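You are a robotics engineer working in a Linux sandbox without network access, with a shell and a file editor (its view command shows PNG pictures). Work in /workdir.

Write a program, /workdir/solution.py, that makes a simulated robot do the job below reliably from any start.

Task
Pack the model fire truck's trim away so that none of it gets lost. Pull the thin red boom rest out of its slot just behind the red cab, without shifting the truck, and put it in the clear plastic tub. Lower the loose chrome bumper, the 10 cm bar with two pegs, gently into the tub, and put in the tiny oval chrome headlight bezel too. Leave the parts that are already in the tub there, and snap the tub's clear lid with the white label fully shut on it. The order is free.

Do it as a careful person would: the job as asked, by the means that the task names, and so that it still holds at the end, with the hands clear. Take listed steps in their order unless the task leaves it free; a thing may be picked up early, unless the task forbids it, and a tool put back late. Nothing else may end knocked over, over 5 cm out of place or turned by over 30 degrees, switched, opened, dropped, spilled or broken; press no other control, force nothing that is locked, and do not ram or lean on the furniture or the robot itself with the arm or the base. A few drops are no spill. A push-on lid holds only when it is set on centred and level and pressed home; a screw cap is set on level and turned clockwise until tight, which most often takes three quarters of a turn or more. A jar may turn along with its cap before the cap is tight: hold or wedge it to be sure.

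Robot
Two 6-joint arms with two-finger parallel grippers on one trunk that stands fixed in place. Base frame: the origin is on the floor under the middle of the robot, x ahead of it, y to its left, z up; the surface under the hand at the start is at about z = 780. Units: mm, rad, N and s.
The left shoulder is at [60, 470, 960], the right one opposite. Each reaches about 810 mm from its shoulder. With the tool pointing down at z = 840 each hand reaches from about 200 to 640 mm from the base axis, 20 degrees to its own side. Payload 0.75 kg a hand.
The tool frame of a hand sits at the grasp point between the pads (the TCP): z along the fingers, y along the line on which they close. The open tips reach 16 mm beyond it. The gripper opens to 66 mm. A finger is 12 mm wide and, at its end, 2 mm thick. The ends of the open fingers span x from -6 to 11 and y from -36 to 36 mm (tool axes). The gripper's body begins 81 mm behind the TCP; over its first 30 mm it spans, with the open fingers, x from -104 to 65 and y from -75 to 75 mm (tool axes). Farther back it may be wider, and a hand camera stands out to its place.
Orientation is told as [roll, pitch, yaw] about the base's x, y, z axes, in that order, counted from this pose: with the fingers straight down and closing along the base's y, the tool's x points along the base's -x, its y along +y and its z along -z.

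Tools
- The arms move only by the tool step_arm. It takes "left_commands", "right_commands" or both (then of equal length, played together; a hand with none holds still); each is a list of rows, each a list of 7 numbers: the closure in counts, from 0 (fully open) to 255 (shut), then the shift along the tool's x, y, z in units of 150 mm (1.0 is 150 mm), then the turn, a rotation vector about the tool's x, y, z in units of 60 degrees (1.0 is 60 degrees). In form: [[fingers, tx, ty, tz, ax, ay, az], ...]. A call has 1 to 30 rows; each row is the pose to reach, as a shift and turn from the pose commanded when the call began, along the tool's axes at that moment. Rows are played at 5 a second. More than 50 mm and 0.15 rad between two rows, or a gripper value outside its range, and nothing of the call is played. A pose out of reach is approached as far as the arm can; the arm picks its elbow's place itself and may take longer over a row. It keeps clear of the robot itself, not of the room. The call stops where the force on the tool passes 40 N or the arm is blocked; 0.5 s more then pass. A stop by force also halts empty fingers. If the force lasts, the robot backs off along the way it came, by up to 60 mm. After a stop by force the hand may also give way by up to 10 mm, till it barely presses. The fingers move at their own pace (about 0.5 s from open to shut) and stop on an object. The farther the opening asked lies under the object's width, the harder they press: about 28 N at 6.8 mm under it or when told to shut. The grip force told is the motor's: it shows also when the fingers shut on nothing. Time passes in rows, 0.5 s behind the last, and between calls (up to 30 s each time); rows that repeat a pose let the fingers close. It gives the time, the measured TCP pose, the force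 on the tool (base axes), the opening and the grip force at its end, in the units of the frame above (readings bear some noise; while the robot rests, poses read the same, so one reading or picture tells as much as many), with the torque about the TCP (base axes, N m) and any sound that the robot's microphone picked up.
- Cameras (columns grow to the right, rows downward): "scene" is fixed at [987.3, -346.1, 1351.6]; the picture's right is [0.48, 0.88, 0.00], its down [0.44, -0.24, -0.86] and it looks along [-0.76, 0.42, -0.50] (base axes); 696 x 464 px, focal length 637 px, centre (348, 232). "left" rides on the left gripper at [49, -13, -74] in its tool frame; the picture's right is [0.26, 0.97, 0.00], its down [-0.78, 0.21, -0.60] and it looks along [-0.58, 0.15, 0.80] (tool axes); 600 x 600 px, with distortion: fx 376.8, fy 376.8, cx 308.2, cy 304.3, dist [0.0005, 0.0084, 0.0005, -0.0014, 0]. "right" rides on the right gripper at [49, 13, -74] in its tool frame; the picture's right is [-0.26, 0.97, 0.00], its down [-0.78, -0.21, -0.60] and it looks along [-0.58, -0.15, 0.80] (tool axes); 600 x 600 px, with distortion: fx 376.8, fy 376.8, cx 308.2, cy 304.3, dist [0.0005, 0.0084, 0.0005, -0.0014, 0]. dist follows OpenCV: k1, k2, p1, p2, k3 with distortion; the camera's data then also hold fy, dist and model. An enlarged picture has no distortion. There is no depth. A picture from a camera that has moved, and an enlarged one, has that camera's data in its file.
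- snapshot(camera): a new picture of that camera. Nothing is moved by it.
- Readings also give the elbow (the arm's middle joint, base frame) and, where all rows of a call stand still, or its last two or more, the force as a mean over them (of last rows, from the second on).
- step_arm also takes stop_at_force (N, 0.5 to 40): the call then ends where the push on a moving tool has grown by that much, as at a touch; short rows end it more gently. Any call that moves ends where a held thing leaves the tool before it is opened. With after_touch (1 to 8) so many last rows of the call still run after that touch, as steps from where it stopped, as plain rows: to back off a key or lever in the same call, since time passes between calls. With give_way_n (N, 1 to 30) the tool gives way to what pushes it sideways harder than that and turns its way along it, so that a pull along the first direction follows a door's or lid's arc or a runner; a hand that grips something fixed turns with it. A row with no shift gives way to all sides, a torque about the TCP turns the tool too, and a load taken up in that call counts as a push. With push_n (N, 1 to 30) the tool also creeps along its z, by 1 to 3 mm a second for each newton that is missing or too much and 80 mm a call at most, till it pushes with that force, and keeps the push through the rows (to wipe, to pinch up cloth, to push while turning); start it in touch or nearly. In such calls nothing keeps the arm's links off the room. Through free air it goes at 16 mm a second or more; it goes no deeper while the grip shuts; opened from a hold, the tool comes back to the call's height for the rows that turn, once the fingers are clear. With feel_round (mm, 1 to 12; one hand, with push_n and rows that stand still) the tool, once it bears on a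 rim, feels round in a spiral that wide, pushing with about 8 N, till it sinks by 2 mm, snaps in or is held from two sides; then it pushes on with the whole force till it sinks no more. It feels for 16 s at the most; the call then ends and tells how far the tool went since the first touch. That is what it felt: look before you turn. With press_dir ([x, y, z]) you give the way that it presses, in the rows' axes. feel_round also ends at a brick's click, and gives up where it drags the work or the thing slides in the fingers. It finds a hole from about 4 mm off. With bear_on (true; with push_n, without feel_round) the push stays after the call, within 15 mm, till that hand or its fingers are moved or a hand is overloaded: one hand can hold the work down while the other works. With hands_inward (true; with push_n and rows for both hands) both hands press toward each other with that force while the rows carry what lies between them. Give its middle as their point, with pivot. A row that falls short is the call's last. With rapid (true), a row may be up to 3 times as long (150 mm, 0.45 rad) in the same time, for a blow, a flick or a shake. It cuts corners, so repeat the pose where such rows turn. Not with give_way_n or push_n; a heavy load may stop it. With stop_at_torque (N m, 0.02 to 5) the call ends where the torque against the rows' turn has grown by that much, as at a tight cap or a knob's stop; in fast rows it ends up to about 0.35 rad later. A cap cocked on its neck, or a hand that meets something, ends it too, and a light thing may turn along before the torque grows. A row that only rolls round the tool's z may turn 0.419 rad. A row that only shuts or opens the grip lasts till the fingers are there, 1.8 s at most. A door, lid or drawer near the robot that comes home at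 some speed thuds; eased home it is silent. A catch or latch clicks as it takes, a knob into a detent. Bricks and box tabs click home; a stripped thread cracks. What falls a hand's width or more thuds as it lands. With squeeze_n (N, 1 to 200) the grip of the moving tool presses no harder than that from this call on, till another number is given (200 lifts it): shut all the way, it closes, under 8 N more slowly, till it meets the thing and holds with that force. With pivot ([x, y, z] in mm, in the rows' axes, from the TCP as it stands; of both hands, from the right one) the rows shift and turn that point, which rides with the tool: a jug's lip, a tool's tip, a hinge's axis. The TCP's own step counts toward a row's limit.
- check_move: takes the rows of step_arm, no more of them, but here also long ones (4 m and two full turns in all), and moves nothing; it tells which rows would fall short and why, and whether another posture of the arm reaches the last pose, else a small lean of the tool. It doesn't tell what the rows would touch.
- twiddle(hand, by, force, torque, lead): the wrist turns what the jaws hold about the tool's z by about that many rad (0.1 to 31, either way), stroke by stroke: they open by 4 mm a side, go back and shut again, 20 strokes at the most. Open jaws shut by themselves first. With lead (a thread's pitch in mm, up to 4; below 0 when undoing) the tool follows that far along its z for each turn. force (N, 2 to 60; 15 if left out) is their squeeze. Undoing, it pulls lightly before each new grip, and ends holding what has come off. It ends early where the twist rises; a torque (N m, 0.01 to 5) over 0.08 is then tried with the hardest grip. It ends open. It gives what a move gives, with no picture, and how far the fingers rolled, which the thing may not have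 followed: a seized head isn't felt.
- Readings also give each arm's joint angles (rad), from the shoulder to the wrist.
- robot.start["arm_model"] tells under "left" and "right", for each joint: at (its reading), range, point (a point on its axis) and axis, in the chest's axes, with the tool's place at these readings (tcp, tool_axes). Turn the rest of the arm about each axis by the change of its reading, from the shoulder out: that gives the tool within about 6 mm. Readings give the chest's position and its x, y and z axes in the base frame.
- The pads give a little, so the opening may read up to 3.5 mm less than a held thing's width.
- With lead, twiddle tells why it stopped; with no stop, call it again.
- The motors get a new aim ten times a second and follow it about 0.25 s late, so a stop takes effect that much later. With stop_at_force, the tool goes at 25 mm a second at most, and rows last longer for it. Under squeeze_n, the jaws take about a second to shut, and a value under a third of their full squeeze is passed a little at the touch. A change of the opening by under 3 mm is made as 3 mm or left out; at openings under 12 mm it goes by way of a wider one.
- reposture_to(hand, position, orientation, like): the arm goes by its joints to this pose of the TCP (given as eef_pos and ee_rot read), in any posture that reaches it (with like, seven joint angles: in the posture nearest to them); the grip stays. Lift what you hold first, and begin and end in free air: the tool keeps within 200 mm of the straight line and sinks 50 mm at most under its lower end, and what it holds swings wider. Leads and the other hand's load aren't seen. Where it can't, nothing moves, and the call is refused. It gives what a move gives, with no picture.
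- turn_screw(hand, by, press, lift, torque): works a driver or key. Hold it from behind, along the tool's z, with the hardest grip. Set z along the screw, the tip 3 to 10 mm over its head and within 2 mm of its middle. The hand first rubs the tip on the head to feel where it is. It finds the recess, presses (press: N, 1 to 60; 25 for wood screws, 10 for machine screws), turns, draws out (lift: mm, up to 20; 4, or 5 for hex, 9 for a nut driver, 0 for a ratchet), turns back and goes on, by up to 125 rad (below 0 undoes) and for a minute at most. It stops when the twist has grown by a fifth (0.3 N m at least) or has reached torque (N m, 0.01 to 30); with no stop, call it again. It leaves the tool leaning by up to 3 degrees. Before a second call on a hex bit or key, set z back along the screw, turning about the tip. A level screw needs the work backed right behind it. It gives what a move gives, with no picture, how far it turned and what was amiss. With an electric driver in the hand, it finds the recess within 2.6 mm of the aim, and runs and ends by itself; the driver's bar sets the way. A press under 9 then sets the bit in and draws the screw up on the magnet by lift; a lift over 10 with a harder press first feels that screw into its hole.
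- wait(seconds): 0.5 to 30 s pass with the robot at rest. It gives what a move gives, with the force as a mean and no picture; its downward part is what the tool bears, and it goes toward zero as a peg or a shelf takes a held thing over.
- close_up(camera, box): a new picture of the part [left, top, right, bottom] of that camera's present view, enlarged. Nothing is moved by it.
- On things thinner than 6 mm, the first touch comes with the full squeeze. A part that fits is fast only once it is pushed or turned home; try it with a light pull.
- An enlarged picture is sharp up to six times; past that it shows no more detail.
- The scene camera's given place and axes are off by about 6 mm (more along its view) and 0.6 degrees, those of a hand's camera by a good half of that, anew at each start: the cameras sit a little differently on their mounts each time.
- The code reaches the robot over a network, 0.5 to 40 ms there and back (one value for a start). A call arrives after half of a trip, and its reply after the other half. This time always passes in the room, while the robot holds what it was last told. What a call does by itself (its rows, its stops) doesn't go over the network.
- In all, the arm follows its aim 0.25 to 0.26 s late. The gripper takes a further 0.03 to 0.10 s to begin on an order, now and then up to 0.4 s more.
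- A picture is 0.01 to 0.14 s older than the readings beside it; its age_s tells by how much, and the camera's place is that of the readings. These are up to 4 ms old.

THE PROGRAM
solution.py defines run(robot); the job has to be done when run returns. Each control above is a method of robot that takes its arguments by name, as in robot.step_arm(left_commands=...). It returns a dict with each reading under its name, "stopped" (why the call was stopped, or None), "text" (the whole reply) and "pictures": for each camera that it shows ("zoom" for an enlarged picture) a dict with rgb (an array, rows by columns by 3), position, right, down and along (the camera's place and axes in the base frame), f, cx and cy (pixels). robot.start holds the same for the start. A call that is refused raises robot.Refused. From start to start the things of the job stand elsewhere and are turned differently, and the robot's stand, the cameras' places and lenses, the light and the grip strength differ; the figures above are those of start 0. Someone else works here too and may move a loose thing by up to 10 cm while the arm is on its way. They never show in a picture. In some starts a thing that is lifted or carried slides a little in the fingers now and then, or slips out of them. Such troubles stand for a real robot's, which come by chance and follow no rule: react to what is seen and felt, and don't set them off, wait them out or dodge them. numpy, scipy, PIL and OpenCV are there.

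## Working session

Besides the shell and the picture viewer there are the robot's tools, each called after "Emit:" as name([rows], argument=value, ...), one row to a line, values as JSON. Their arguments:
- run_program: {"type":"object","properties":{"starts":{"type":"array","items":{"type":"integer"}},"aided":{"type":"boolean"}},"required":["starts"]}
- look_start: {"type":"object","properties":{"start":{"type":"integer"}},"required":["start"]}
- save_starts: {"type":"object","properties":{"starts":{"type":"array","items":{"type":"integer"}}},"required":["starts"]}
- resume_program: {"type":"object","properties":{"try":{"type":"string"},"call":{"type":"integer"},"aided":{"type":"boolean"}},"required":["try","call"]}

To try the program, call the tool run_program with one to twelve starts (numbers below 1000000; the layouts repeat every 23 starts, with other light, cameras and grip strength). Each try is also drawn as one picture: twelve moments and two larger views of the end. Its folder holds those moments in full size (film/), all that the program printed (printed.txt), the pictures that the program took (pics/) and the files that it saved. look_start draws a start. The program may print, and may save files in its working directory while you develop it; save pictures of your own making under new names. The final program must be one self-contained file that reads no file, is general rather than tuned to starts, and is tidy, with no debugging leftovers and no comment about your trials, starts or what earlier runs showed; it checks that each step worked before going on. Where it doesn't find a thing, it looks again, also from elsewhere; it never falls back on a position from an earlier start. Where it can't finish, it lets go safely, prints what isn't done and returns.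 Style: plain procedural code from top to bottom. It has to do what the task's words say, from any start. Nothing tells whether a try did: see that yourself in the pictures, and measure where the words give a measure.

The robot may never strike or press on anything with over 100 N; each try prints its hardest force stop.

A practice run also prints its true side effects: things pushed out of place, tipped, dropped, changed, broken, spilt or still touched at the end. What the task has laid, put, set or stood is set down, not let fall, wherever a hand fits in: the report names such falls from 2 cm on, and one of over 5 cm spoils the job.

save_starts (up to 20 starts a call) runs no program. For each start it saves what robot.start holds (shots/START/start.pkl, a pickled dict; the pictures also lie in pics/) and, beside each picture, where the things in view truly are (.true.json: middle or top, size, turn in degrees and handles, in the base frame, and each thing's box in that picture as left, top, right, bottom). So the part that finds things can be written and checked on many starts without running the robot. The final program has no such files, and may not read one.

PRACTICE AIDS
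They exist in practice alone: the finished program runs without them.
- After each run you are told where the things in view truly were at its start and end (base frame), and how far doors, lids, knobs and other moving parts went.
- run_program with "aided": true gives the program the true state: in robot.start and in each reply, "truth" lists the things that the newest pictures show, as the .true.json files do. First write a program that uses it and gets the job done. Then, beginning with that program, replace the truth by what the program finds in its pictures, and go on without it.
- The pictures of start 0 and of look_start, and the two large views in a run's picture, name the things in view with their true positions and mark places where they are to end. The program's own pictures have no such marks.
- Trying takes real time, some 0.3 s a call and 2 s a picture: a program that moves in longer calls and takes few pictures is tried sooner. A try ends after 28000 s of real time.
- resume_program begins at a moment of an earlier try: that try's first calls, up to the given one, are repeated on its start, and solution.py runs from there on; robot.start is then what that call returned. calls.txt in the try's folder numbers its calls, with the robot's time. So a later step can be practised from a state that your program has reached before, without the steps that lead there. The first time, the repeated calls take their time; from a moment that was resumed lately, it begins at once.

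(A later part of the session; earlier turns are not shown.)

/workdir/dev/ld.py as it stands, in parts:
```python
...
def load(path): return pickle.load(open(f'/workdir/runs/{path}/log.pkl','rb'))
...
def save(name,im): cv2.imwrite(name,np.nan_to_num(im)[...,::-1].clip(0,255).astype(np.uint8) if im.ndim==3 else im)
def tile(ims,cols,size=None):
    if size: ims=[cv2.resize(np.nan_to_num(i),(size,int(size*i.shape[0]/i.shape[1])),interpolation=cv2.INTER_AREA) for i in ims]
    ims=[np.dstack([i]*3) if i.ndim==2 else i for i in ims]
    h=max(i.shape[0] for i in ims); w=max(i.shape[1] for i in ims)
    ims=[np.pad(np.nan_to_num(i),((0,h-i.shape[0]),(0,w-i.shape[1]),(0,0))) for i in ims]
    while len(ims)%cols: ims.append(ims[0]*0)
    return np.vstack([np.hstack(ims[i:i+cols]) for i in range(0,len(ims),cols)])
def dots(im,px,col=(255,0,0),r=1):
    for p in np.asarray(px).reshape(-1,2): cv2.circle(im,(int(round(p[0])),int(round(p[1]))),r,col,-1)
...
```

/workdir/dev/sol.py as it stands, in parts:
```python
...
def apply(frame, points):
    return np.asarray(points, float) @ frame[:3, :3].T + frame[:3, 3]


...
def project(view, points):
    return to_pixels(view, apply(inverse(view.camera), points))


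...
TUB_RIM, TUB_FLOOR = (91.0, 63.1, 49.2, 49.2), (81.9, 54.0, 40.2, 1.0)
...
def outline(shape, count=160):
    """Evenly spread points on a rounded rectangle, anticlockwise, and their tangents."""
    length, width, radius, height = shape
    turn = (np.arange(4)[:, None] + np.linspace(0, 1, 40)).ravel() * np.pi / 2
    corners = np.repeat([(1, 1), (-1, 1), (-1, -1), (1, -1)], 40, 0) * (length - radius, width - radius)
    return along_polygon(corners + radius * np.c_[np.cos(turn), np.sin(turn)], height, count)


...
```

```bash
cd /workdir; cat src/70_seek.py src/75_plan.py src/80_parts.py
```

```text
# ---------------------------------------------------------------- looking for things

SURVEYS = ((0.0, 370.0), (40 * DEG, 430.0), (-40 * DEG, 320.0))      # the hand's yaw and the x that it looks at


def arms_for(world, point):
    """Both arms, the one nearer to this point first."""
    return sorted(world.arms.values(), key=lambda arm: abs(point[1] - SHOULDER[arm.hand][1]))


def look_down(world, arm, target, distance, turn=0.0, slant=8 * DEG):
    """A picture of the target by this arm's camera, or by the other's if it is out of reach; or None."""
    for each in (arm, world.arms[OTHER[arm.hand]]):
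        tool = viewpoint(each, target, distance, bearing(each, target) + turn, slant)
        if tool is not None and not each.load:
            return look_from(world, each, tool)
    return None


def refit_ring(world, view, name):
    """Notes where the tub or the lid now is, if this picture shows it near its last place. Tells whether it does.

    The lid may also lie on the tub or lean on it."""
    last = world.places[name]
    fit = FIT[name](view, last, LYING, 4.0)
    for height in (0.0,) if name == "tub" else (0.0, 48.0, 24.0):
        if fit.support.min() < 0.6 or fit.in_view < 0.4:
            found = seek_ring(view, name, np.r_[last[:2, 3], TABLE + height], (170, 170), ANYHOW if height else LOOSE)
            fit = FIT[name](view, levelled(found.pose) if name == "tub" else found.pose, LYING, 4.0) if found else fit
    if fit.support.min() < 0.5 or fit.in_view < 0.4:
        return False
    if name == "tub":
        fit.pose = levelled(fit.pose if fit.pose[:3, 0] @ last[:3, 0] > 0 else fit.pose @ HALF_TURN, fit.pose[2, 3])
    world.places[name] = fit.pose
    return True


def find_ring(world, arm, name):
    """A picture that shows the tub or the lid from above, once its place is noted; or None."""
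    for sweep in (None, *SURVEYS):
        if sweep:
            survey(world, *sweep)
        for _ in range(3 if name in world.places else 0):
            last = world.places[name]
            view = look_down(world, arm, last[:3, 3], 270)
            if not view or not refit_ring(world, view, name):
                break
            if np.linalg.norm(world.places[name][:2, 3] - last[:2, 3]) < 25:
                return view
    return None


def inspect_tub(world):
    """Notes where the tub stands and which parts of its floor are taken. Tells whether it could."""
    for _ in range(3):
        arm = arms_for(world, world.places["tub"][:3, 3])[0]
        views = [find_ring(world, arm, "tub")]
        if not views[0]:
            return False
        tub = world.places["tub"]
        views += [look_down(world, arm, tub[:3, 3], 260, turn * DEG, 14 * DEG) for turn in (-80, 80)]
        if all(view and fit_tub(view, tub, FIXED, 2.0).support[0] > 0.5 for view in views):
            world.taken = contents_of(tub, views)
            fit = seek_ring(from_afar(world.robot, tub[:3, 3] + 25 * UP, 125), "tub", tub[:3, 3])
            world.tub_from_afar = fit and fit.pose
            return True
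    return False


def tub_in_place(world):
    """Whether the tub stands where it was last inspected, for all that the fixed camera can tell."""
    if world.tub_from_afar is None:
        return True
    fit = fit_tub(from_afar(world.robot, world.places["tub"][:3, 3] + 25 * UP, 125), world.tub_from_afar, LYING, 4.0)
    return fit.support.max() > 0.45 and np.linalg.norm(fit.pose[:2, 3] - world.tub_from_afar[:2, 3]) < 6


def lying_free(world, place):
    return all(depth_inside(TUB_RIM, apply(inverse(world.places[name]), place[:3, 3])) < -2 for name in world.places)


def likely_places(world, views, name, half=(190, 260)):
    """Where these pictures seem to show a part outside the tub, best first."""
    found = sorted((match for view in views for match in matches(view, name, np.r_[400, view.camera[1, 3], TABLE], half, count=8)),
                   key=lambda match: -match[0])
    places = []
    for score, place in found:
        if (score > 0.6 * LOOKS[name].sure and lying_free(world, place)
                and all(np.linalg.norm(place[:2, 3] - other[:2, 3]) > 20 for other in places)):
            places.append(place)
    return places[:3]


def confirm(world, view, name, centre, half, yaws=None):
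    """The exact pose of a thing that this picture shows round `centre`, or None."""
    for score, guess in matches(view, name, centre, half, yaws, count=3):
        thing = LOOKS[name]
        if score > 0.6 * thing.sure and lying_free(world, guess):
            score, place = match_closely(close_up(view, guess[:3, 3] + thing.face * UP, thing.radius + 20), name, guess)
            if score > thing.sure:
                return place
    return None


# ---------------------------------------------------------------- where the hand fits

TUB_HEIGHT, TUB_FLARE, LOAD_HEIGHT = 51.0, 0.1, 27.0
TRUCK_BOX = np.array([(-56.0, -300.0, 0.0), (56.0, 300.0, 100.0)])     # about the boom rest's slot
HOVER = 66.0                    # height over the table at which a thing passes over the tub
LEANS = [(0.0, 0.0)] + [(lean * DEG, toward * DEG) for lean in (8, 16, 24, 32) for toward in range(0, 360, 45)]


def grip(width, opening, depth):
    """A part's width between the fingers, their opening before they shut and their tips' height then."""
    return SimpleNamespace(width=width, opening=opening, depth=depth)


GRIPS = {"bumper": grip(14.6, 36.0, 2.0), "bumper on its face": grip(12.0, 36.0, 2.0),
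         "bezel": grip(7.5, 19.0, 0.0), "boom rest": grip(17.7, 30.0, 0.0)}


def clearance(world, points):
    """How far these points stay from the tub and the truck."""
    local = apply(inverse(world.places["tub"]), points)
    beside = -depth_inside(TUB_RIM, local) + 7 * np.clip(1 - local[:, 2] / 40, 0, 1) - 1
    gap = np.maximum(beside, local[:, 2] - TUB_HEIGHT).min()
    local = apply(inverse(world.truck), points)
    return min(gap, np.maximum(TRUCK_BOX[0] - local, local - TRUCK_BOX[1]).max(1).min())


def hover_over(tool):
    """The pose above a grip from which the camera sees what is to be gripped."""
    return shifted(tool, 10 * tool[:3, 0] * (1, 1, 0) + (TABLE + HOVER - apply(tool, PADS)[2]) * UP)


def grasps(world, name, place):
    """Ways to grip a part that lies on the table, as (cost, arm, tool pose, way in), best first."""
    grip, found = GRIPS[name], []
    hand, open_hand = hand_points(grip.opening), hand_points(FULL_OPENING)
    for rank, arm in enumerate(arms_for(world, world.places["tub"][:3, 3])):
        for yaw in (yaw_of(place), yaw_of(place) + np.pi):
            for lean, toward in LEANS:
                tool = tool_at(place[:3, 3], yaw, lean, yaw + toward)
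                slope = abs(tool[2, 1])
                tool = shifted(tool, (grip.depth + 5 * abs(tool[2, 0]) + slope * grip.opening / 2) * UP)
                if slope > 0.3 or not (reachable(arm, tool) and reachable(arm, hover_over(tool))):
                    continue
                for straight, way in enumerate((outward_and_down(arm, tool), -UP)):
                    path = [apply(shifted(tool, -back * way), hand) for back in (0, 12, 24, RUN_UP)]
                    gap = clearance(world, np.vstack(path + [apply(hover_over(tool), open_hand)]))
                    cost = 20 * rank + lean / (8 * DEG) + 12 * slope + 2 * straight + 0.3 * abs(joints_for(arm, tool)[5])
                    if gap > 0:
                        found.append((cost + max(7 - gap, 0), arm, tool, way))
    return sorted(found, key=lambda option: option[0])


def hull_of(name):
    """Points round a part, in its own frame."""
    thing = LOOKS[name]
    rim = np.vstack([along_polygon(shape, 0.0, int(cv2.arcLength(shape.astype(np.float32), True) / 6) + 4)[0]
                     for shape in thing.shapes])
    return np.vstack([rim, rim + thing.face * UP])


def room_round(cells, room, points):
    """For each of these cells of the floor's map, the least room that is left at the points round it."""
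    spots = np.round(points[:, :2]).astype(int)
    columns = np.clip(cells[:, :1] + spots[:, 0], 0, room.shape[1] - 1)
    rows = np.clip(cells[:, 1:] + spots[:, 1], 0, room.shape[0] - 1)
    return (room[rows, columns] + points[:, 2]).min(1)


def load_of(name, tool, place, width):
    """A thing between the fingers: where it came from, its pose in the tool frame, its width and the opening that frees it."""
    return SimpleNamespace(name=name, source=place, held=inverse(tool) @ place, width=width, release=max(width + 7, 13.0))


def resting_place(world, arm, load):
    """The best tool pose to let go of a part on the tub's floor, as (cost, tool pose in the tub's frame), or None."""
    tub, name, held = world.places["tub"], load.name, load.held
    walls = depth_inside(TUB_FLOOR, FLOOR_CELLS)
    free = ndimage.distance_transform_edt(~world.taken) - ndimage.distance_transform_edt(world.taken)
    cells = np.argwhere(walls > 5)[:, ::-1]
    cells = cells[(cells % 3 == 0).all(1)]
    hull, hand = apply(held, hull_of(name)), hand_points(load.release)
    best = None
    for lean, toward in LEANS:
        tool = tool_at(np.zeros(3), 0.0, lean, toward)
        tool = shifted(tool, (1 - min(apply(tool, hull)[:, 2].min(), apply(tool, hand)[:, 2].min())) * UP)
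        part, fingers = apply(tool, hull), apply(tool, hand)
        effort = lean / (16 * DEG) + (part[:, 2].mean() - LOOKS[name].face / 2 - 1) / 1.5
        if (best and effort > best[0]) or apply(tool, BODY)[:, 2].min() < TUB_HEIGHT + 8:
            continue
        face = (tool @ held)[:3, 2]
        sides = [-np.sign(face[2])] if abs(face[2]) > 0.17 else [1, -1]
        toppled = [part + side * np.minimum(part[:, 2:], LOAD_HEIGHT) * face for side in sides]
        by_walls = np.vstack([part, fingers[fingers[:, 2] < TUB_HEIGHT + 4]]) * (1, 1, TUB_FLARE)
        by_parts = np.vstack([part, fingers[fingers[:, 2] < LOAD_HEIGHT], *toppled]) * (1, 1, 0)
        for yaw in np.arange(0, 360, 15) * DEG:
            room = np.minimum(room_round(cells, walls, by_walls @ rot_z(yaw).T), room_round(cells, free, by_parts @ rot_z(yaw).T))
            costs = effort + 1.5 * np.maximum(8 - room, 0) + 2 / np.maximum(room, 8)
            for k in np.argsort(costs)[:60:3]:
                if best and costs[k] > best[0]:
                    break
                spot = flat_pose(*(cells[k] - FLOOR_HALF), yaw, 0) @ tool
                if reachable(arm, tub @ spot) and reachable(arm, shifted(tub @ spot, HOVER * UP)):
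                    best = (costs[k], spot)
    return best


# ---------------------------------------------------------------- packing the parts

SLOT_TILT, PLATE = 47 * DEG, 3.0


def holding(arm):
    """Whether the fingers' opening still is that of their load; if not, the load is given up."""
    if arm.load and not 0.6 * arm.load.width < arm.opening < arm.load.width + 3.5:
        arm.load = None
    return arm.load is not None


def take(arm, name, place, width):
    """Shuts the fingers on a thing of about this width. Tells whether they hold it."""
    set_fingers(arm, 0.0, rows=6)
    if 0.45 * width < arm.opening < width + 4:
        arm.load = load_of(name, tool_now(arm), place, arm.opening)
    return holding(arm)


def let_go(arm, opening):
    """Opens the fingers a little and draws them straight up."""
    set_fingers(arm, opening)
    arm.load = None
    now = tool_now(arm)
    move(arm, shifted(now, 12 * UP), step=4, rest=0, free=False)
    move(arm, shifted(now, max(30.0, TABLE + HOVER + 10 - apply(now, PADS)[2]) * UP), step=15)


def best_grasp(world, name, place):
    """The arm, tool pose and way in that suit both the grip and the setting down; or None."""
    best = None
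    for tried, (cost, arm, tool, way) in enumerate(grasps(world, name, place)[:12]):
        if best and (tried > 3 or cost > best[0]):
            break
        spot = resting_place(world, arm, load_of(name, tool, place, GRIPS[name].width))
        if spot and (not best or cost + spot[0] < best[0]):
            best = (cost + spot[0], arm, tool, way)
    return best and best[1:]


def grip_lying(world, name, place):
    """Grips a part that lies on the table at about this place, after a last look. Gives the arm that holds it, or None."""
    for _ in range(4):
        plan = best_grasp(world, name, place)
        if not plan:
            return None
        arm, tool, way = plan
        seen = confirm(world, look_from(world, arm, hover_over(tool)), name, place[:3, 3], (110, 110))
        if seen is None:
            return None
        turn = wrap(yaw_of(seen) - yaw_of(place), LOOKS[name].turn)
        seen, planned = flat_pose(*seen[:2, 3], yaw_of(place) + turn), place
        place = world.last_seen = seen
        if np.linalg.norm(seen[:2, 3] - planned[:2, 3]) < 4 and abs(turn) < 10 * DEG:
            tool = seen @ inverse(planned) @ tool
            set_fingers(arm, GRIPS[name].opening)
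            if arrive(arm, shifted(tool, 1.5 * UP), way, tries=2):
                nudge(arm, (-1.5 if GRIPS[name].depth else -3.5) * UP, step=2)
                if take(arm, name, place, GRIPS[name].width):
                    arm.load.held[1, 3] = 0.0
                    return arm
            let_go(arm, GRIPS[name].opening)
    return None


def slot_grasp(slot):
    """The tool pose that pinches the boom rest's near horn, slanting in from the front with the camera on top."""
    rotation = slot[:3, :3] @ rot_y(-SLOT_TILT) @ TOOL_DOWN @ rot_z(np.pi)
    return pose(rotation, apply(slot, (-13.5, 0, HORN_TOP - 5)) - rotation @ PADS)


def see_slot(world, slot, back, up):
    """Looks along the boom rest from this far behind and above its grip. Gives the arm and the slot's pose, or None for it."""
    arm = arms_for(world, slot[:3, 3])[0]
    tool = slot_grasp(slot)
    tool = shifted(tool, up * UP - back * slot[:3, 0] - arm.mount[1, 3] * tool[:3, 1])
    view = look_from(world, arm, tool)
    return arm, confirm(world, view, "boom rest in its slot", slot[:3, 3], (90, 130), np.arange(-30, 31, 5) * DEG)


def find_truck(world):
    """Notes where the boom rest stands on the truck, which is beside the cab's red roof. Tells whether it does."""
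    for sweep in (None, *SURVEYS[1:]):
        if sweep:
            survey(world, *sweep)
        score, cab = max((matches(view, "cab", np.r_[650, view.camera[1, 3], TABLE], (130, 300), [0.0])[0]
                          for view in world.views), key=lambda match: match[0])
        for side in (-60, 60) if score > LOOKS["cab"].sure else ():
            slot = see_slot(world, shifted(cab, (18, side, 0)), 40, 90)[1]
            if slot is not None and 35 < np.linalg.norm(slot[:2, 3] - cab[:2, 3]) < 120:
                world.truck = slot
                return True
    return False


def grip_in_slot(world):
    """Pinches the boom rest where it stands, after a last look. Gives the arm that holds it, or None."""
    for _ in range(3):
        planned = world.truck
        arm, slot = see_slot(world, planned, 35, 50)
        if slot is None:
            return None
        world.truck = slot
        if np.linalg.norm(slot[:2, 3] - planned[:2, 3]) < 4:
            set_fingers(arm, 14.0)
            tool = slot_grasp(slot)
            upright = slot @ pose(rot_x(np.pi / 2), (0, PLATE / 2, HORN_TOP - 18.2))
            if arrive(arm, tool, unit(0.6 * slot[:3, 0] - 0.8 * UP), tries=2) and take(arm, "boom rest", upright, PLATE):
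                return arm
            let_go(arm, 14.0)
    return None


def carrying_height(arm, tool):
    """The TCP's height at which the load, held like this, passes over the tub."""
    lowest = apply(tool @ arm.load.held, hull_of(arm.load.name))[:, 2].min()
    return TABLE + HOVER + tool[2, 3] - lowest


def lift_clear(world, arm):
    """Draws the load straight up, slowly at first, and then away from the truck. Tells whether it is still held."""
    start = tool_now(arm)
    in_slot = start[2, 3] > TABLE + HOVER
    move(arm, shifted(start, (30 if in_slot else 10) * UP), step=2.5 if in_slot else 4.0, rest=0, free=False)
    if in_slot and holding(arm):
        move(arm, shifted(start, 42 * UP), shifted(start, 42 * UP - 100 * world.truck[:3, 0]), step=12)
    return holding(arm)


def stow(world, arm):
    """Lifts the load, lowers it to a free spot of the tub's floor and lets go. Tells whether it got there."""
    spot = resting_place(world, arm, arm.load)
    if not lift_clear(world, arm):
        return False
    for _ in range(3):
        make_way(world, arm)
        if spot and tub_in_place(world):
            now, tool = tool_now(arm), world.places["tub"] @ spot[1]
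            height = max(carrying_height(arm, each) for each in (now, tool))
            up, over = (shifted(each, max(height - each[2, 3], 0) * UP) for each in (now, tool))
            move(arm, up, up, over, over, shifted(tool, (RUN_UP + 1) * UP), step=20)
            if holding(arm):
                arrive(arm, shifted(tool, UP), -UP, tries=1)
            if holding(arm) and abs(fingers_off(arm, tool)[2]) < 12 and tub_in_place(world):
                nudge(arm, -2.0 * UP, step=1.0)
                let_go(arm, arm.load.release)
                return True
        if not (holding(arm) and inspect_tub(world) and holding(arm)):
            return False
        spot = resting_place(world, arm, arm.load)
    return False


def grip_where_seen(world, views, looks):
    """Grips a part at one of the places where these pictures seem to show it. Gives the arm, or None."""
    for name in looks:
        for place in likely_places(world, views, name):
            arm = grip_lying(world, name, place)
            if arm:
                return arm
    return None


def pick(world, name):
    """Grips the part: where it was last seen, else wherever a new search shows it. Gives the arm, or None."""
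    looks = [each for each in GRIPS if each.startswith(name)]
    arm = None
    if name == "boom rest":
        arm = grip_in_slot(world)
        if not arm and world.last_seen is None and find_truck(world):
            arm = grip_in_slot(world)
    elif world.last_seen is None:
        arm = grip_where_seen(world, world.first_views, [name])
    for turn in (0, 70 * DEG):
        if not arm and world.last_seen is not None:
            place = world.last_seen[:3, 3]
            view = look_down(world, arms_for(world, place)[0], place, 340, turn)
            arm = view and grip_where_seen(world, [view], looks)
    for sweep in SURVEYS:
        if not arm:
            survey(world, *sweep)
            arm = grip_where_seen(world, world.views, looks)
    return arm


def pack(world, name):
    """Puts one part into the tub. Tells whether it is then seen there."""
    before = ndimage.binary_dilation(world.taken, iterations=3)

    def seen_in_tub():
        return inspect_tub(world) and np.sum(world.taken & ~before) > 50

    world.last_seen = None
    for _ in range(6):
        arm = pick(world, name)
        if not arm:
            break
        stowed = stow(world, arm)
        world.last_seen = levelled(tool_now(arm))
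        put_back(world, arm)
        if stowed and seen_in_tub():
            return True
    return world.last_seen is not None and seen_in_tub()


def put_back(world, arm):
    """Sets a load that is still in the hand down where it came from, or, if that was the truck, on the table."""
    if holding(arm):
        tool = arm.load.source @ inverse(arm.load.held)
        if tilt_of(arm.load.source) > 45 * DEG:
            tool[:2, 3] = 400, SHOULDER[arm.hand][1]
            tool = shifted(tool, (TABLE - apply(tool @ arm.load.held, hull_of(arm.load.name))[:, 2].min()) * UP)
        make_way(world, arm)
        travel(arm, shifted(tool, RUN_UP * UP), max(tool[2, 3] + RUN_UP, tool_now(arm)[2, 3]), step=20)
        arrive(arm, tool, -UP, tries=1)
        world.last_seen = levelled(tool)
        let_go(arm, arm.load.release)
```

```bash
cd /workdir; cat src/85_lid.py src/90_main.py dev/drop.py dev/build.sh dev/digest.py dev/trace.py dev/devlog.py
```

```text
# ---------------------------------------------------------------- the lid
# Heights of the lid's underside over the table: perched on the rim, and pressed home.

LID_LOOSE, LID_HOME = 48.3, 44.3
LID_RIM, RIM_WIDTH = 61.5, 7.6
LID_EDGE = (94.0, 66.0, 52.0, 0.0)
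CORNERS = np.array([(x, y, 0.0) for x in (-75, 75) for y in (-50, 50)])
PINCHES = [(abs(along) / 18 + abs(lean) / 7, tool_at(np.array([along, side * LID_RIM, 2 + 5 * abs(np.sin(lean * DEG))]), yaw, lean * DEG))
           for side in (1, -1) for along in (0, 18, -18, 36, -36) for lean in (0, 8, -8, 15, -15, 22, -22) for yaw in (0.0, np.pi)]


def strain(arm, tool):
    """How awkward a pose is for the arm, with room to rise from it; infinite beyond its reach."""
    if not (reachable(arm, tool) and reachable(arm, shifted(tool, 30 * UP))):
        return np.inf
    return max(np.linalg.norm(wrist_of(arm.hand, tool)) - 555, 0) / 15 + 0.2 * abs(joints_for(arm, tool)[5])


def seat_for(world, arm, held):
    """The lid's pose over the tub, turned the way that suits the arm better, and the strain of setting it there."""
    seats = [world.places["tub"] @ turn for turn in (np.eye(4), HALF_TURN)]
    return min(((seat, strain(arm, shifted(seat, LID_LOOSE * UP) @ inverse(held))) for seat in seats), key=lambda each: each[1])


def best_pinch(world):
    """The arm and the tool pose in the lid's frame that suit both lifting the lid and setting it on; or None."""
    lid, hand, options = world.places["lid"], hand_points(24.0), []
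    for arm in world.arms.values():
        for cost, pinch in PINCHES:
            tool = lid @ pinch
            cost += strain(arm, tool) + 2 * seat_for(world, arm, inverse(pinch))[1]
            if np.isfinite(cost) and lid[2, 3] < TABLE + 8:
                way = outward_and_down(arm, tool)
                cost += max(6 - clearance(world, np.vstack([apply(shifted(tool, -back * way), hand) for back in (0, 17, RUN_UP)])), 0) * 3
            options.append((cost, arm, pinch))
    cost, arm, pinch = min(options, key=lambda option: option[0])
    return (arm, pinch) if cost < 40 else None


def grip_lid(world):
    """Pinches the lid by its rim, after a last look. Gives the arm that holds it, or None."""
    for _ in range(3):
        plan = best_pinch(world)
        if not plan:
            return None
        arm, pinch = plan
        planned = world.places["lid"]
        tool = planned @ pinch
        view = look_from(world, arm, shifted(tool, (HOVER + 14) * UP + 10 * tool[:3, 0] * (1, 1, 0)))
        fit = fit_lid(view, planned, LYING, 4.0)
        if fit.support.min() < 0.5:
            return None
        lid = world.places["lid"] = fit.pose
        if np.linalg.norm(lid[:2, 3] - planned[:2, 3]) < 5:
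            set_fingers(arm, 24.0)
            if arrive(arm, lid @ pinch, tries=2) and take(arm, "lid", lid, RIM_WIDTH):
                return arm
            let_go(arm, 24.0)
    return None


def watch_tub(world, arm):
    """Brings this hand's camera to see the tub at a slant from its own side, clear of the other hand's work."""
    target = world.places["tub"][:3, 3] + 30 * UP
    tool = viewpoint(arm, target, 310, -np.sign(SHOULDER[arm.hand][1]) * 80 * DEG, 45 * DEG)
    if tool is None:
        return False
    travel(arm, tool)
    if arm.opening < FULL_OPENING - 2:
        set_fingers(arm, FULL_OPENING)
    return True


def see_lid(view, guess):
    """The lid's pose near this guess, or None if the picture doesn't show it there."""
    fit = fit_lid(view, fit_lid(view, guess).pose, reach=3.0)
    return fit.pose if fit.support.min() > 0.4 else None


def corners_off(seat, lid, height):
    """How far each of the lid's corners lies from where it would at this height over its seat."""
    return apply(inverse(seat) @ lid, CORNERS) - CORNERS - height * UP


def set_lid_on(world, arm):
    """Carries the lid over the tub and lays it on the rim, steered by the other hand's camera. Tells whether it did."""
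    watcher = world.arms[OTHER[arm.hand]]
    for _ in range(8):
        now, height = tool_now(arm), (tool_now(arm) @ arm.load.held)[2, 3] - TABLE
        if height < HOVER:
            move(arm, shifted(now, 12 * UP), step=4, rest=0, free=False)
            move(arm, shifted(now, (HOVER + 6 - height) * UP), step=12)
        view = snapshot(watcher) if watch_tub(world, watcher) else None
        if not (holding(arm) and view and (refit_ring(world, view, "tub") or find_ring(world, watcher, "tub"))):
            return False
        lid = see_lid(view, tool_now(arm) @ arm.load.held)
        if lid is not None:
            arm.load.held = inverse(tool_now(arm)) @ lid
        seat, effort = seat_for(world, arm, arm.load.held)
        if not np.isfinite(effort):
            return False
        if lid is None or np.abs(corners_off(seat, lid, HOVER + 6)).max() > 10:
            watch_tub(world, watcher)
            move(arm, shifted(seat, (HOVER + 6) * UP) @ inverse(arm.load.held), step=20, rest=2)
        else:
            arrive(arm, shifted(seat, (LID_LOOSE + 1.5) * UP) @ inverse(arm.load.held), tries=1)
            view = snapshot(watcher)
            lid = see_lid(view, tool_now(arm) @ arm.load.held)
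            if (holding(arm) and lid is not None and np.abs(corners_off(seat, lid, LID_LOOSE)[:, :2]).max() < 2.2
                    and fit_tub(view, seat, FIXED, 2.0).support.max() > 0.35):
                nudge(arm, -3.0 * UP, step=1.5)
                let_go(arm, arm.load.release)
                world.places["lid"] = lid
                return True
        if not holding(arm):
            return False
    return False


def lid_on_tub(world):
    """The heights of the lid's corners over their home, as a hand sees them; None unless it lies on the tub."""
    for watcher in arms_for(world, world.places["lid"][:3, 3])[::-1]:
        make_way(world, watcher)
        lid = see_lid(snapshot(watcher), world.places["lid"]) if watch_tub(world, watcher) else None
        if lid is not None:
            world.places["lid"] = lid
            heights = apply(lid, CORNERS)[:, 2] - TABLE - LID_HOME
            return heights if -3 < heights.min() and heights.max() < 11 else None
    return None


def fingertips_for(world, point):
    """The arm and the tool pose that best bring shut fingertips to this point from above."""
    options = [(arm, tool_at(point, bearing(arm, point), lean * DEG, bearing(arm, point)))
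               for arm in arms_for(world, point) for lean in (0, 8, 16, 24)]
    return min(options, key=lambda each: strain(*each) + 30 * (1 + each[1][2, 2]))


def centre_lid(world):
    """Pushes a lid that is perched on the rim toward its low side, where it drops in."""
    lid = world.places["lid"]
    low = unit(lid[:3, 2] * (1, 1, 0))
    edge = apply(lid, outline(LID_EDGE)[0])
    arm, tool = fingertips_for(world, edge[np.argmin(unit(edge - lid[:3, 3]) @ low)] - 6 * UP - 3 * low)
    make_way(world, arm)
    travel(arm, shifted(tool, 60 * UP - RUN_UP * low))
    set_fingers(arm, 0.0)
    arrive(arm, tool, low, tries=1)
    move(arm, shifted(tool, -12 * low), shifted(tool, 60 * UP - 12 * low), step=10)


def press_lid(world):
    """Presses on the lid's middle with shut fingers, harder and harder, till it snaps. Tells whether it was heard to."""
    arm, tool = fingertips_for(world, world.places["lid"][:3, 3] + 1.5 * UP)
    snaps = arm.snaps
    make_way(world, arm)
    travel(arm, shifted(tool, 50 * UP))
    set_fingers(arm, 0.0)
    if arrive(arm, shifted(tool, 2 * UP), within=2.0, tries=1):
        move(arm, shifted(tool, -2 * UP), step=2, free=False)
        touch = arm.q
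        for force in range(4, 40, 3):
            if bear_down(arm, touch, force) or arm.snaps > snaps:
                break
        bear_down(arm, arm.q, 1.0)
    move(arm, shifted(tool_now(arm), 60 * UP), step=10)
    return arm.snaps > snaps


def snap_shut(world):
    """Centres the lid that lies on the tub and presses it home. Tells whether it was heard to snap and then lies level."""
    for _ in range(3):
        heights = lid_on_tub(world)
        for _ in range(2):
            if heights is not None and np.ptp(heights) > 1.8:
                centre_lid(world)
                heights = lid_on_tub(world)
        if heights is None or heights.max() > 5.5:
            return False
        if press_lid(world):
            heights = lid_on_tub(world)
            return heights is not None and heights.max() < 3.5
    return False


def shut_tub(world):
    """Sets the lid on and presses it home. Tells whether it is seen to be shut."""
    for _ in range(6):
        if not find_ring(world, arms_for(world, world.places["lid"][:3, 3])[0], "lid"):
            return False
        arm = grip_lid(world)
        if arm:
            held = arm.load.held
            set_on = set_lid_on(world, arm)
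            put_back(world, arm)
            if not set_on:
                world.places["lid"] = levelled(tool_now(arm) @ held)
            elif snap_shut(world):
                return True
    return False


# ---------------------------------------------------------------- the job

def get_bearings(world):
    """Finds the tub, the lid and the truck, and learns the arms' errors. Tells whether the work can begin."""
    for sweep in SURVEYS:
        survey(world, *sweep)
        if len(world.places) == 2:
            if not calibrate(world):
                return False
            world.first_views = [renewed(view) for view in world.views]
            return find_truck(world) and inspect_tub(world)
    return False


def do_job(world, undone):
    """Packs the parts and shuts the tub, striking each step off the list when it is done."""
    if not get_bearings(world):
        return
    for name in ("bumper", "boom rest", "bezel"):
        if pack(world, name):
            undone.remove(name)
    if shut_tub(world):
        undone.remove("lid")


def run(robot):
    world = SimpleNamespace(robot=robot, arms={hand: new_arm(robot, hand) for hand in SHOULDER}, places={}, sightings=[],
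                            views=[], first_views=[], last_seen=None, truck=None, taken=None, tub_from_afar=None)
    undone = ["bumper", "boom rest", "bezel", "lid"]
    try:
        do_job(world, undone)
    except (robot.Refused, np.linalg.LinAlgError) as trouble:
        print("Stopped:", trouble)
    for arm in world.arms.values():
        put_back(world, arm)
        park(arm)
    print("Not done: " + ", ".join(undone) if undone else "The trim is in the tub and the lid is shut.")


# ---- forced drops (development only)
PENDING={'bumper':1,'boom rest':1,'bezel':1,'lid':1}; RNG=[None]
_play=play
def play(arm,aims,**k):
    if RNG[0] is None: RNG[0]=np.random.default_rng(int(abs(arm.robot.start['left_eef_pos'][0]*10+arm.robot.start['left_wrist_force'][0]*1e3)))
    far=np.linalg.norm(aims[-1][:2,3]-arm.aim[:2,3])
    if arm.load and PENDING.get(arm.load.name) and far>(110 if arm.load.name=='boom rest' else 60):
        PENDING[arm.load.name]-=1
        d=np.array([np.linalg.norm(a[:2,3]-arm.aim[:2,3]) for a in aims])/far
        n=int(np.argmax(d>RNG[0].uniform(0.05,0.9 if arm.load.name=='lid' else 0.55)))+1
        _play(arm,aims[:n],**k); arm.grip=255*(1-(arm.load.width+9)/66); _play(arm,[arm.aim]*4); arm.grip=255.0; _play(arm,[arm.aim]*4)
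        out('   !! DROPPED',arm.load.name,tip(arm)); return 'dropped'
    return _play(arm,aims,**k)
#!/bin/bash
# usage: build.sh [experiment.py ...]
cd /workdir
if [ -n "$1" ]; then (cat src/*.py dev/devlog.py; for f in "$@"; do cat dev/$f; done) > solution.py; else cat src/*.py > solution.py; fi
cat src/*.py dev/devlog.py > dev/sol.py
python3 -m py_compile solution.py && wc -l solution.py
import sys,glob,re
for d in sorted(sum((glob.glob(f'/workdir/runs/{a}*/trace.txt') for a in sys.argv[1:]),[]),key=lambda p:(p.split('/')[-2][:3],int(p.split('start')[1].split('/')[0]))):
    L=open(d).read().split('\n'); o=[]
    g=lambda pat:[m.groups() if len(m.groups())>1 else m.group(1) for l in L for m in [re.search(pat,l)] if m]
    sc=[n[:2]+n[-1]+s[1:] for n,s in g(r'match_closely view ([a-z ]+?) <.*-> \((-?[\d.]+)')]
    print(d.split('/')[-2],'cal@',g(r'^ *(\d+) .*calibrate'),' '.join(sc))
    print('   take',' '.join(f'{a[0]}{n[:2]}:{w}'+('' if r=='True' else '!') for a,n,r,w in g(r' take (\w+) ([a-z ]+?) <.*-> (\w+) .*open ([\d.]+)')),
      '| afar',' '.join(re.sub(r'\s+','/',a.strip()).replace('0.','.') for a in g(r'afar fit\[([^\]]*)\]')),'|',''.join(x[0] for x in g(r'tub_in_place.*-> (\w+)')),'insp',''.join(a[0]+('' if b=='<' else '?') for a,b in g(r'inspect_tub  -> (\w+) \(.(.)')))
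    ev=[]
    for l in L:
        m=re.search(r'lid_on_tub .*-> (.*)',l)
        if m: ev.append(re.sub(r'\s+',' ',m.group(1)).strip())
        if 'centre_lid' in l: ev.append('NUDGE')
        m=re.search(r'bear_down \w+ \[.*?\] (\d+) ->',l)
        if m: f=m.group(1)
        if 'press_lid' in l: ev.append('P'+f+l.split('-> ')[1][0])
        if 'left the tool' in l: ev.append('SLIP@'+l.split()[0])
        if 'DROPPED' in l: ev.append('DROP@'+l.split()[0])
        if 'force on the tool' in l and '!!' in l: ev.append('FSTOP@'+l.split()[0])
        if 'out of reach' in l: ev.append('REACH@'+l.split()[0])
        if 'set_lid_on' in l: ev.append('SET'+l.split('-> ')[1][0])
        if re.search(r' survey ',l) and int(l.split()[0])>30: ev.append('SURVEY@'+l.split()[0])
        if re.search(r'arrive .*-> False',l): ev.append('arr!'+l.split()[0])
        if re.search(r'(pack|stow) .*-> False',l): ev.append(l.split()[2]+'!'+l.split()[0])
    print('   ',' '.join(ev))


# ---- tracing (development only)
import functools
SPY=[None]; WORLD=[None]; DEPTH=[0]
def brief(x):
    if isinstance(x,np.ndarray):
        if x.shape==(4,4): return '<%.1f %.1f %.1f y%.1f t%.1f>'%(*x[:3,3],yaw_of(x)/DEG,min(tilt_of(x),np.pi-tilt_of(x))/DEG)
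        return str(np.round(x,1)) if x.size<8 else 'arr'
    if isinstance(x,SimpleNamespace): return getattr(x,'hand',None) or ('view' if hasattr(x,'rgb') else '' if hasattr(x,'places') else 'fit%s %.2f'%(np.round(x.support,2),x.in_view) if hasattr(x,'support') else 'ns')
    if isinstance(x,(tuple,list)): return '('+' '.join(brief(y) for y in x[:4])+')'
    if isinstance(x,(float,np.floating)): return '%.2f'%x
    return str(x)
def out(*a): LINES.append('%4d %5.0fs '%(SPY[0].n,SPY[0].t)+' '*DEPTH[0]+' '.join(str(x) for x in a))
LINES=[]
def traced(name,after=None,args=True):
    f=globals()[name]
    def g(*a,**k):
        if a and hasattr(a[0],'places'): WORLD[0]=a[0]
        old=TAG[0]; TAG[0]=name if name in TAGGED else old; DEPTH[0]+=1
        try: r=f(*a,**k)
        finally: DEPTH[0]-=1; TAG[0]=old
        out(name,' '.join(brief(x) for x in a) if args else '','->',brief(r),after(r,*a) if after else '')
        return r
    globals()[name]=g
TAGGED={'survey','calibrate','find_ring','inspect_tub','grip_lying','grip_in_slot','find_truck','stow','grip_lid','set_lid_on','lid_on_tub','pick'}
def tip(arm): return 'tip %s open %.1f F %s'%(np.round(apply(tool_now(arm),PADS),1),arm.opening,np.round(arm.force))
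for n in('survey','calibrate','find_ring','find_truck','likely_places','confirm','match_closely','best_grasp','grip_lying','grip_in_slot','stow','pick','pack','best_pinch','grip_lid','set_lid_on','lid_on_tub','press_lid','centre_lid','snap_shut','tub_in_place','shut_tub','lift_clear'): traced(n)
traced('refit_ring',lambda r,w,v,n:brief(w.places[n]))
traced('inspect_tub',lambda r,w:(brief(w.tub_from_afar),int(w.taken.sum()) if w.taken is not None else '',keep('taken',taken=w.taken,tub=w.places['tub'])))
traced('take',lambda r,a,*x:tip(a)); traced('let_go',lambda r,a,*x:tip(a))
traced('arrive',lambda r,a,g,*x:'off %s F %s'%(np.round(fingers_off(a,g),1),np.round(a.force)))
traced('bear_down',lambda r,a,*x:tip(a))
traced('see_lid',lambda r,*x:brief(inverse(WORLD[0].places['tub'])@r) if r is not None else '')
_from_afar=from_afar
def from_afar(*a):
    v=_from_afar(*a); keep('afar',rgb=v.rgb,plain={k:x for k,x in vars(v).items() if k not in('shade','rgb')},tub=WORLD[0].places['tub'],mark=WORLD[0].tub_from_afar); return v
_fit_tub=fit_tub
def fit_tub(view,guess,slack=LOOSE,reach=8.0):
    r=_fit_tub(view,guess,slack,reach)
    if slack is FIXED and r.support.min()<0.7: out('tub there?',brief(r))
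    if not hasattr(view,'arm') and slack is LYING: out('afar',brief(r),np.round(r.pose[:3,3]-guess[:3,3],1))
    return r
WATCH=('chrome bumper','headlight bezel','boom rest','parts tub','tub lid','model fire truck')
class Spy2:
    def __init__(s,r): s.r=r; s.start=r.start; s.Refused=r.Refused; TRUTH.update(truth_of(r.start)); s.n=0; s.t=0; SPY[0]=s
    def __getattr__(s,k):
        f=getattr(s.r,k)
        def g(**kw):
            x=f(**kw); s.n+=1
            if isinstance(x,dict):
                s.t=x.get('time_s',s.t)
                for n,t in truth_of(x).items():
                    o=TRUTH.get(n)
                    if n in WATCH and k!='step_arm' and o and (np.abs(np.subtract(o['centre'],t['centre'])).max()>1.5 or abs(o['yaw']-t['yaw'])>2): out('   TRUTH',n,t['centre'],t['yaw'],t['tilt']); TRUTH[n]=t
                    elif not o: TRUTH[n]=t
                if k=='step_arm':
                    extra=[l for l in x['text'].split('\n') if any(w in l.lower() for w in('sound','reach','click','thud','short','slid','heard'))]
                    if x['stopped'] or extra: out('   !! stopped',x['stopped'],extra)
            return x
        return g
_run=run
def run(robot):
    try: _run(Spy2(robot))
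    finally:
        open('trace.txt','w').write('\n'.join(LINES)+'\n')
        if WORLD[0]: keep('state',**state(WORLD[0]))
        dump(); print('\n'.join(l[:150] for l in LINES if '!!' in l)[-600:])


import pickle,time
np.set_printoptions(precision=1,suppress=True,linewidth=200)
LOG=[]
def keep(tag,**kw): LOG.append(dict(tag=tag,**kw))
def keep_view(tag,v,**kw):
    keep(tag,view={k:x for k,x in vars(v).items() if k not in('arm','shade')},hand=v.arm.hand,mount=v.arm.mount.copy(),errors=v.arm.errors.copy(),**kw)
def dump(): pickle.dump(LOG,open('log.pkl','wb'))
def truth_of(reply):
    return {t['name']:t for t in reply.get('truth',[])}
def truth_pose(t,z=TABLE,quarter=np.pi/2): return flat_pose(t['centre'][0],t['centre'][1],t['yaw']*DEG+quarter,z)
def err6(a,b): return difference(a,b)*np.r_[[1/DEG]*3,1,1,1]
def xyy(f): return np.r_[f[:3,3],yaw_of(f)/DEG]
TAG=['']; TRUTH={}
_view_of=view_of
def view_of(arm,picture):
    v=_view_of(arm,picture); keep_view(TAG[0],v,n=len(LOG)); return v
class Spy:
    def __init__(s,r): s.r=r; s.start=r.start; s.Refused=r.Refused; TRUTH.update(truth_of(r.start)); s.n=0
    def __getattr__(s,k):
        f=getattr(s.r,k)
        def g(**kw):
            x=f(**kw); s.n+=1
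            if isinstance(x,dict):
                TRUTH.update(truth_of(x))
                if k=='step_arm':
                    extra=[l for l in x['text'].split('\n') if any(w in l.lower() for w in('sound','reach','click','thud','short','slid','heard'))]
                    if x['stopped'] or extra: print('   [call',s.n,'stopped',x['stopped'],extra,']')
            return x
        return g
def new_world(robot): return SimpleNamespace(robot=robot,arms={h:new_arm(robot,h) for h in SHOULDER},places={},sightings=[])
def state(w):
    return dict(places=w.places,arms={h:{k:v for k,v in vars(a).items() if k not in('robot','reply')} for h,a in w.arms.items()},truth=dict(TRUTH))
def save_state(w,name='state.pkl'): pickle.dump(state(w),open(name,'wb'))
def restore(robot,path):
    w=new_world(robot); s=pickle.load(open(path,'rb')); w.places=s['places']
    for k,v in s['truth'].items(): TRUTH.setdefault(k,v)
    for h,a in w.arms.items(): vars(a).update(s['arms'][h])
    return w
def scene_zoom(robot,P,half):
    p=robot.start['pictures'].get('scene') or SCENE[0]
    d=np.array(P)-p['position']; z=d@np.array(p['along']); u=p['cx']+p['f']*(d@np.array(p['right']))/z; v=p['cy']+p['f']*(d@np.array(p['down']))/z
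    s=half*p['f']/z; u=np.clip(u,s*1.5,696-s*1.5); v=np.clip(v,s,464-s)
    keep('scene',rgb=robot.close_up(camera='scene',box=[int(u-s*1.5),int(v-s),int(u+s*1.5),int(v+s)])['pictures']['zoom']['rgb'])
SCENE=[dict(position=np.array([987.3,-346.1,1351.6]),right=[0.48,0.88,0],down=[.44,-.24,-.86],along=[-.76,.42,-.5],f=637,cx=348,cy=232)]
def show(*names):
    for n in names: t=TRUTH.get(n); print('     truth',n,t and (t['centre'],t['yaw'],t['tilt'],t['foot_top_z']))
def rd(arm,s=''): print(s,'tip',apply(tool_now(arm),PADS),'F',arm.force,'open',arm.opening,'grip',arm.reply[arm.hand+'_grasp_force'])
def resume_world(robot,path):
    S=[e for e in pickle.load(open(f'/workdir/runs/{path}/log.pkl','rb')) if e['tag']=='state'][-1]
    w=new_world(robot); w.places=dict(S['places']); w.last_seen={}; w.views=[]; w.truck=flat_pose(638,53+S['truth']['boom rest']['centre'][1]*0,0); w.taken=None
    for k,v in S['truth'].items(): TRUTH.setdefault(k,v)
    for h,a in w.arms.items():
        s=S['arms'][h]; a.errors,a.mount,a.mount_known=s['errors'],s['mount'],True
        a.grip=255*(1-a.opening/66) if a.opening>20 else 255.0
    return w
```

```bash
cd /workdir; cat dev/ld.py; cat dev/t27.py; python3 dev/digest.py 027; ls runs/027_start9
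```

```text
from sol import *
import glob,time
np.set_printoptions(precision=2,suppress=True,linewidth=200)
def load(path): return pickle.load(open(f'/workdir/runs/{path}/log.pkl','rb'))
def mkarm(hand): return SimpleNamespace(hand=hand,mount=nominal_mount(hand),errors=np.zeros(9),mount_known=True)
def mkview(e,arm=None):
    v=SimpleNamespace(**e['view']); v.shade=None
    if arm is None:
        arm=mkarm(e['hand']); arm.mount=e['mount']; arm.errors=e['errors']
    v.camera=true_tool(arm,v.q)@arm.mount
    v.arm=arm
    return v
def loadrun(path):
    L=load(path); S=[e for e in L if e['tag']=='state'][-1]
    arms={h:SimpleNamespace(**a) for h,a in S['arms'].items()}
    V=[]
    for e in L:
        if 'view' in e: v=mkview(e,arms[e['hand']]); v.tag=e['tag']; V.append(v)
    return SimpleNamespace(L=L,S=S,arms=arms,V=V,truth=S['truth'],places=S['places'])
def save(name,im): cv2.imwrite(name,np.nan_to_num(im)[...,::-1].clip(0,255).astype(np.uint8) if im.ndim==3 else im)
def tile(ims,cols,size=None):
    if size: ims=[cv2.resize(np.nan_to_num(i),(size,int(size*i.shape[0]/i.shape[1])),interpolation=cv2.INTER_AREA) for i in ims]
    ims=[np.dstack([i]*3) if i.ndim==2 else i for i in ims]
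    h=max(i.shape[0] for i in ims); w=max(i.shape[1] for i in ims)
    ims=[np.pad(np.nan_to_num(i),((0,h-i.shape[0]),(0,w-i.shape[1]),(0,0))) for i in ims]
    while len(ims)%cols: ims.append(ims[0]*0)
    return np.vstack([np.hstack(ims[i:i+cols]) for i in range(0,len(ims),cols)])
def dots(im,px,col=(255,0,0),r=1):
    for p in np.asarray(px).reshape(-1,2): cv2.circle(im,(int(round(p[0])),int(round(p[1]))),r,col,-1)
def text(im,s,at=(4,16),col=(255,255,0),sc=.5): cv2.putText(im,s,at,0,sc,col,1,cv2.LINE_AA)
def ray(v,px):
    d=np.r_[(np.array(px,float)-v.centre)/v.focal,1]; return v.camera[:3,3],unit(v.camera[:3,:3]@d)
def tri(obs):
    A=np.zeros((3,3)); b=np.zeros(3)
    for v,px in obs:
        o,d=ray(v,px); M=np.eye(3)-np.outer(d,d); A+=M; b+=M@o
    p=np.linalg.solve(A,b); return p,np.array([np.linalg.norm(np.cross(p-ray(v,px)[0],ray(v,px)[1])) for v,px in obs])
from ld import *
import sys
R=loadrun(sys.argv[1]); ims=[]
for v in R.V:
    if v.tag in sys.argv[2].split(','):
        im=v.rgb.copy(); m=np.isnan(clear_of_fingers(v)[...,0]); im[m]=im[m]//2+np.array([0,0,100],np.uint8); ims.append(im)
ims=eval('ims['+sys.argv[3]+']')
save('m1.png',tile(ims,int(sys.argv[4]),int(sys.argv[5])))
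027_start6 cal@ ['39'] bot.86 bur.56 bur.56 bot.87 bel.80
   take lbu:14.0 lbo:2.3 lbe:6.7 rli:7.6 | afar .6/.4 .6/.8 .9/1. .9/.9 1./1. .5/.8 | TTTTTT insp TTTT
    SETT [1.4 1.6 1.8 2. ] P19T [-0.1 0.2 0.3 0.6]
027_start7 cal@ ['37'] bot.86 bur.53 bot.87 bel.82
   take lbu:14.0 lbo:2.3 lbe:6.6 rli:7.6 | afar 1./.9 .9/.8 1./1. .9/.8 .9/.7 .7/.8 | TTTTTT insp TTTT
    SETT [1.3 1.9 1.5 2.1] P25T [0.2 0.9 0.5 1.1]
027_start8 cal@ ['37'] bot.88 bur.32 bur.57 bot.88 bel.81
   take lbu:14.0 lbo:2.3 lbe:6.7 rli:7.6 | afar 1./1. .7/.8 .9/1. .8/1. 1./1. .7/.8 | TTTTTT insp TTTT
    SURVEY@67 SETT [2.9 5.1 4.7 6.9] NUDGE [1.8 2.6 1.7 2.5] P22T [0.7 1.4 0.7 1.5]
027_start9 cal@ ['37'] bot.89 bur.61 bot.88 bel.76 bel.72
   take lbu:13.9 lbo:2.4 lbe:6.8 rli:7.5 | afar  | TTTTTT insp T?T?T?T?
    SETT [2.4 4.1 4.3 6.1] NUDGE [0.8 1.2 0.9 1.3] P19T [-0.4 -0. -0.2 0.2]
027_start10 cal@ ['34'] bot.86 bur.55 bur.38 bur.29 bur.55 bot.88 bel.75
   take rbu:0.0! rbu:14.0 rbo:2.5 rbe:6.5 rli:7.5 | afar .8/.6 .9/.7 1./.7 .9/.7 1./.7 .7/.6 | TTTTTT insp TTTT
    SETT [3.9 2.9 5.4 4.4] REACH@228 NUDGE [1.9 1.5 1.4 1. ] P19T [0.8 0.5 0.4 0.1]
027_start11 cal@ ['37'] bot.87 bur.38 bur.52 bot.87 bel.81
   take lbu:14.1 lbo:2.7 lbe:6.5 rli:7.6 rli:7.6 rli:7.6 | afar .5/.5 .8/.6 .8/.8 .7/.8 .5/.4 .8/.7 | TTTTTT insp TTTT
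    SURVEY@67 SLIP@195 SETF SLIP@215 SETF SETT [2.1 2.1 1.6 1.6] P10T [0.7 0.7 0.3 0.3]
calls.txt
film
film.png
log.pkl
pics
printed.txt
solution.py
trace.txt
```

```bash
cd /workdir; cat > dev/t31.py <<'EOF'
from ld import *
import sys
ims=[]
for run in sys.argv[1:]:
    L=load(run)
    A=[e for e in L if e['tag']=='afar']
    print(run,len(A))
    for e in (A[0],A[2],A[-1]):
        v=SimpleNamespace(**e['plain']); v.rgb=e['rgb']; v.shade=v.rgb.astype(np.float32)
        im=v.rgb.copy()
        dots(im,project(v,apply(e['tub'],outline(TUB_RIM,40)[0])),(0,255,0),2)
        ims.append(im)
save('m1.png',tile(ims,3,480))
EOF
cd dev; python3 t31.py 027_start9 027_start6 027_start11
```

```text
027_start9 4
027_start6 10
027_start11 10
```

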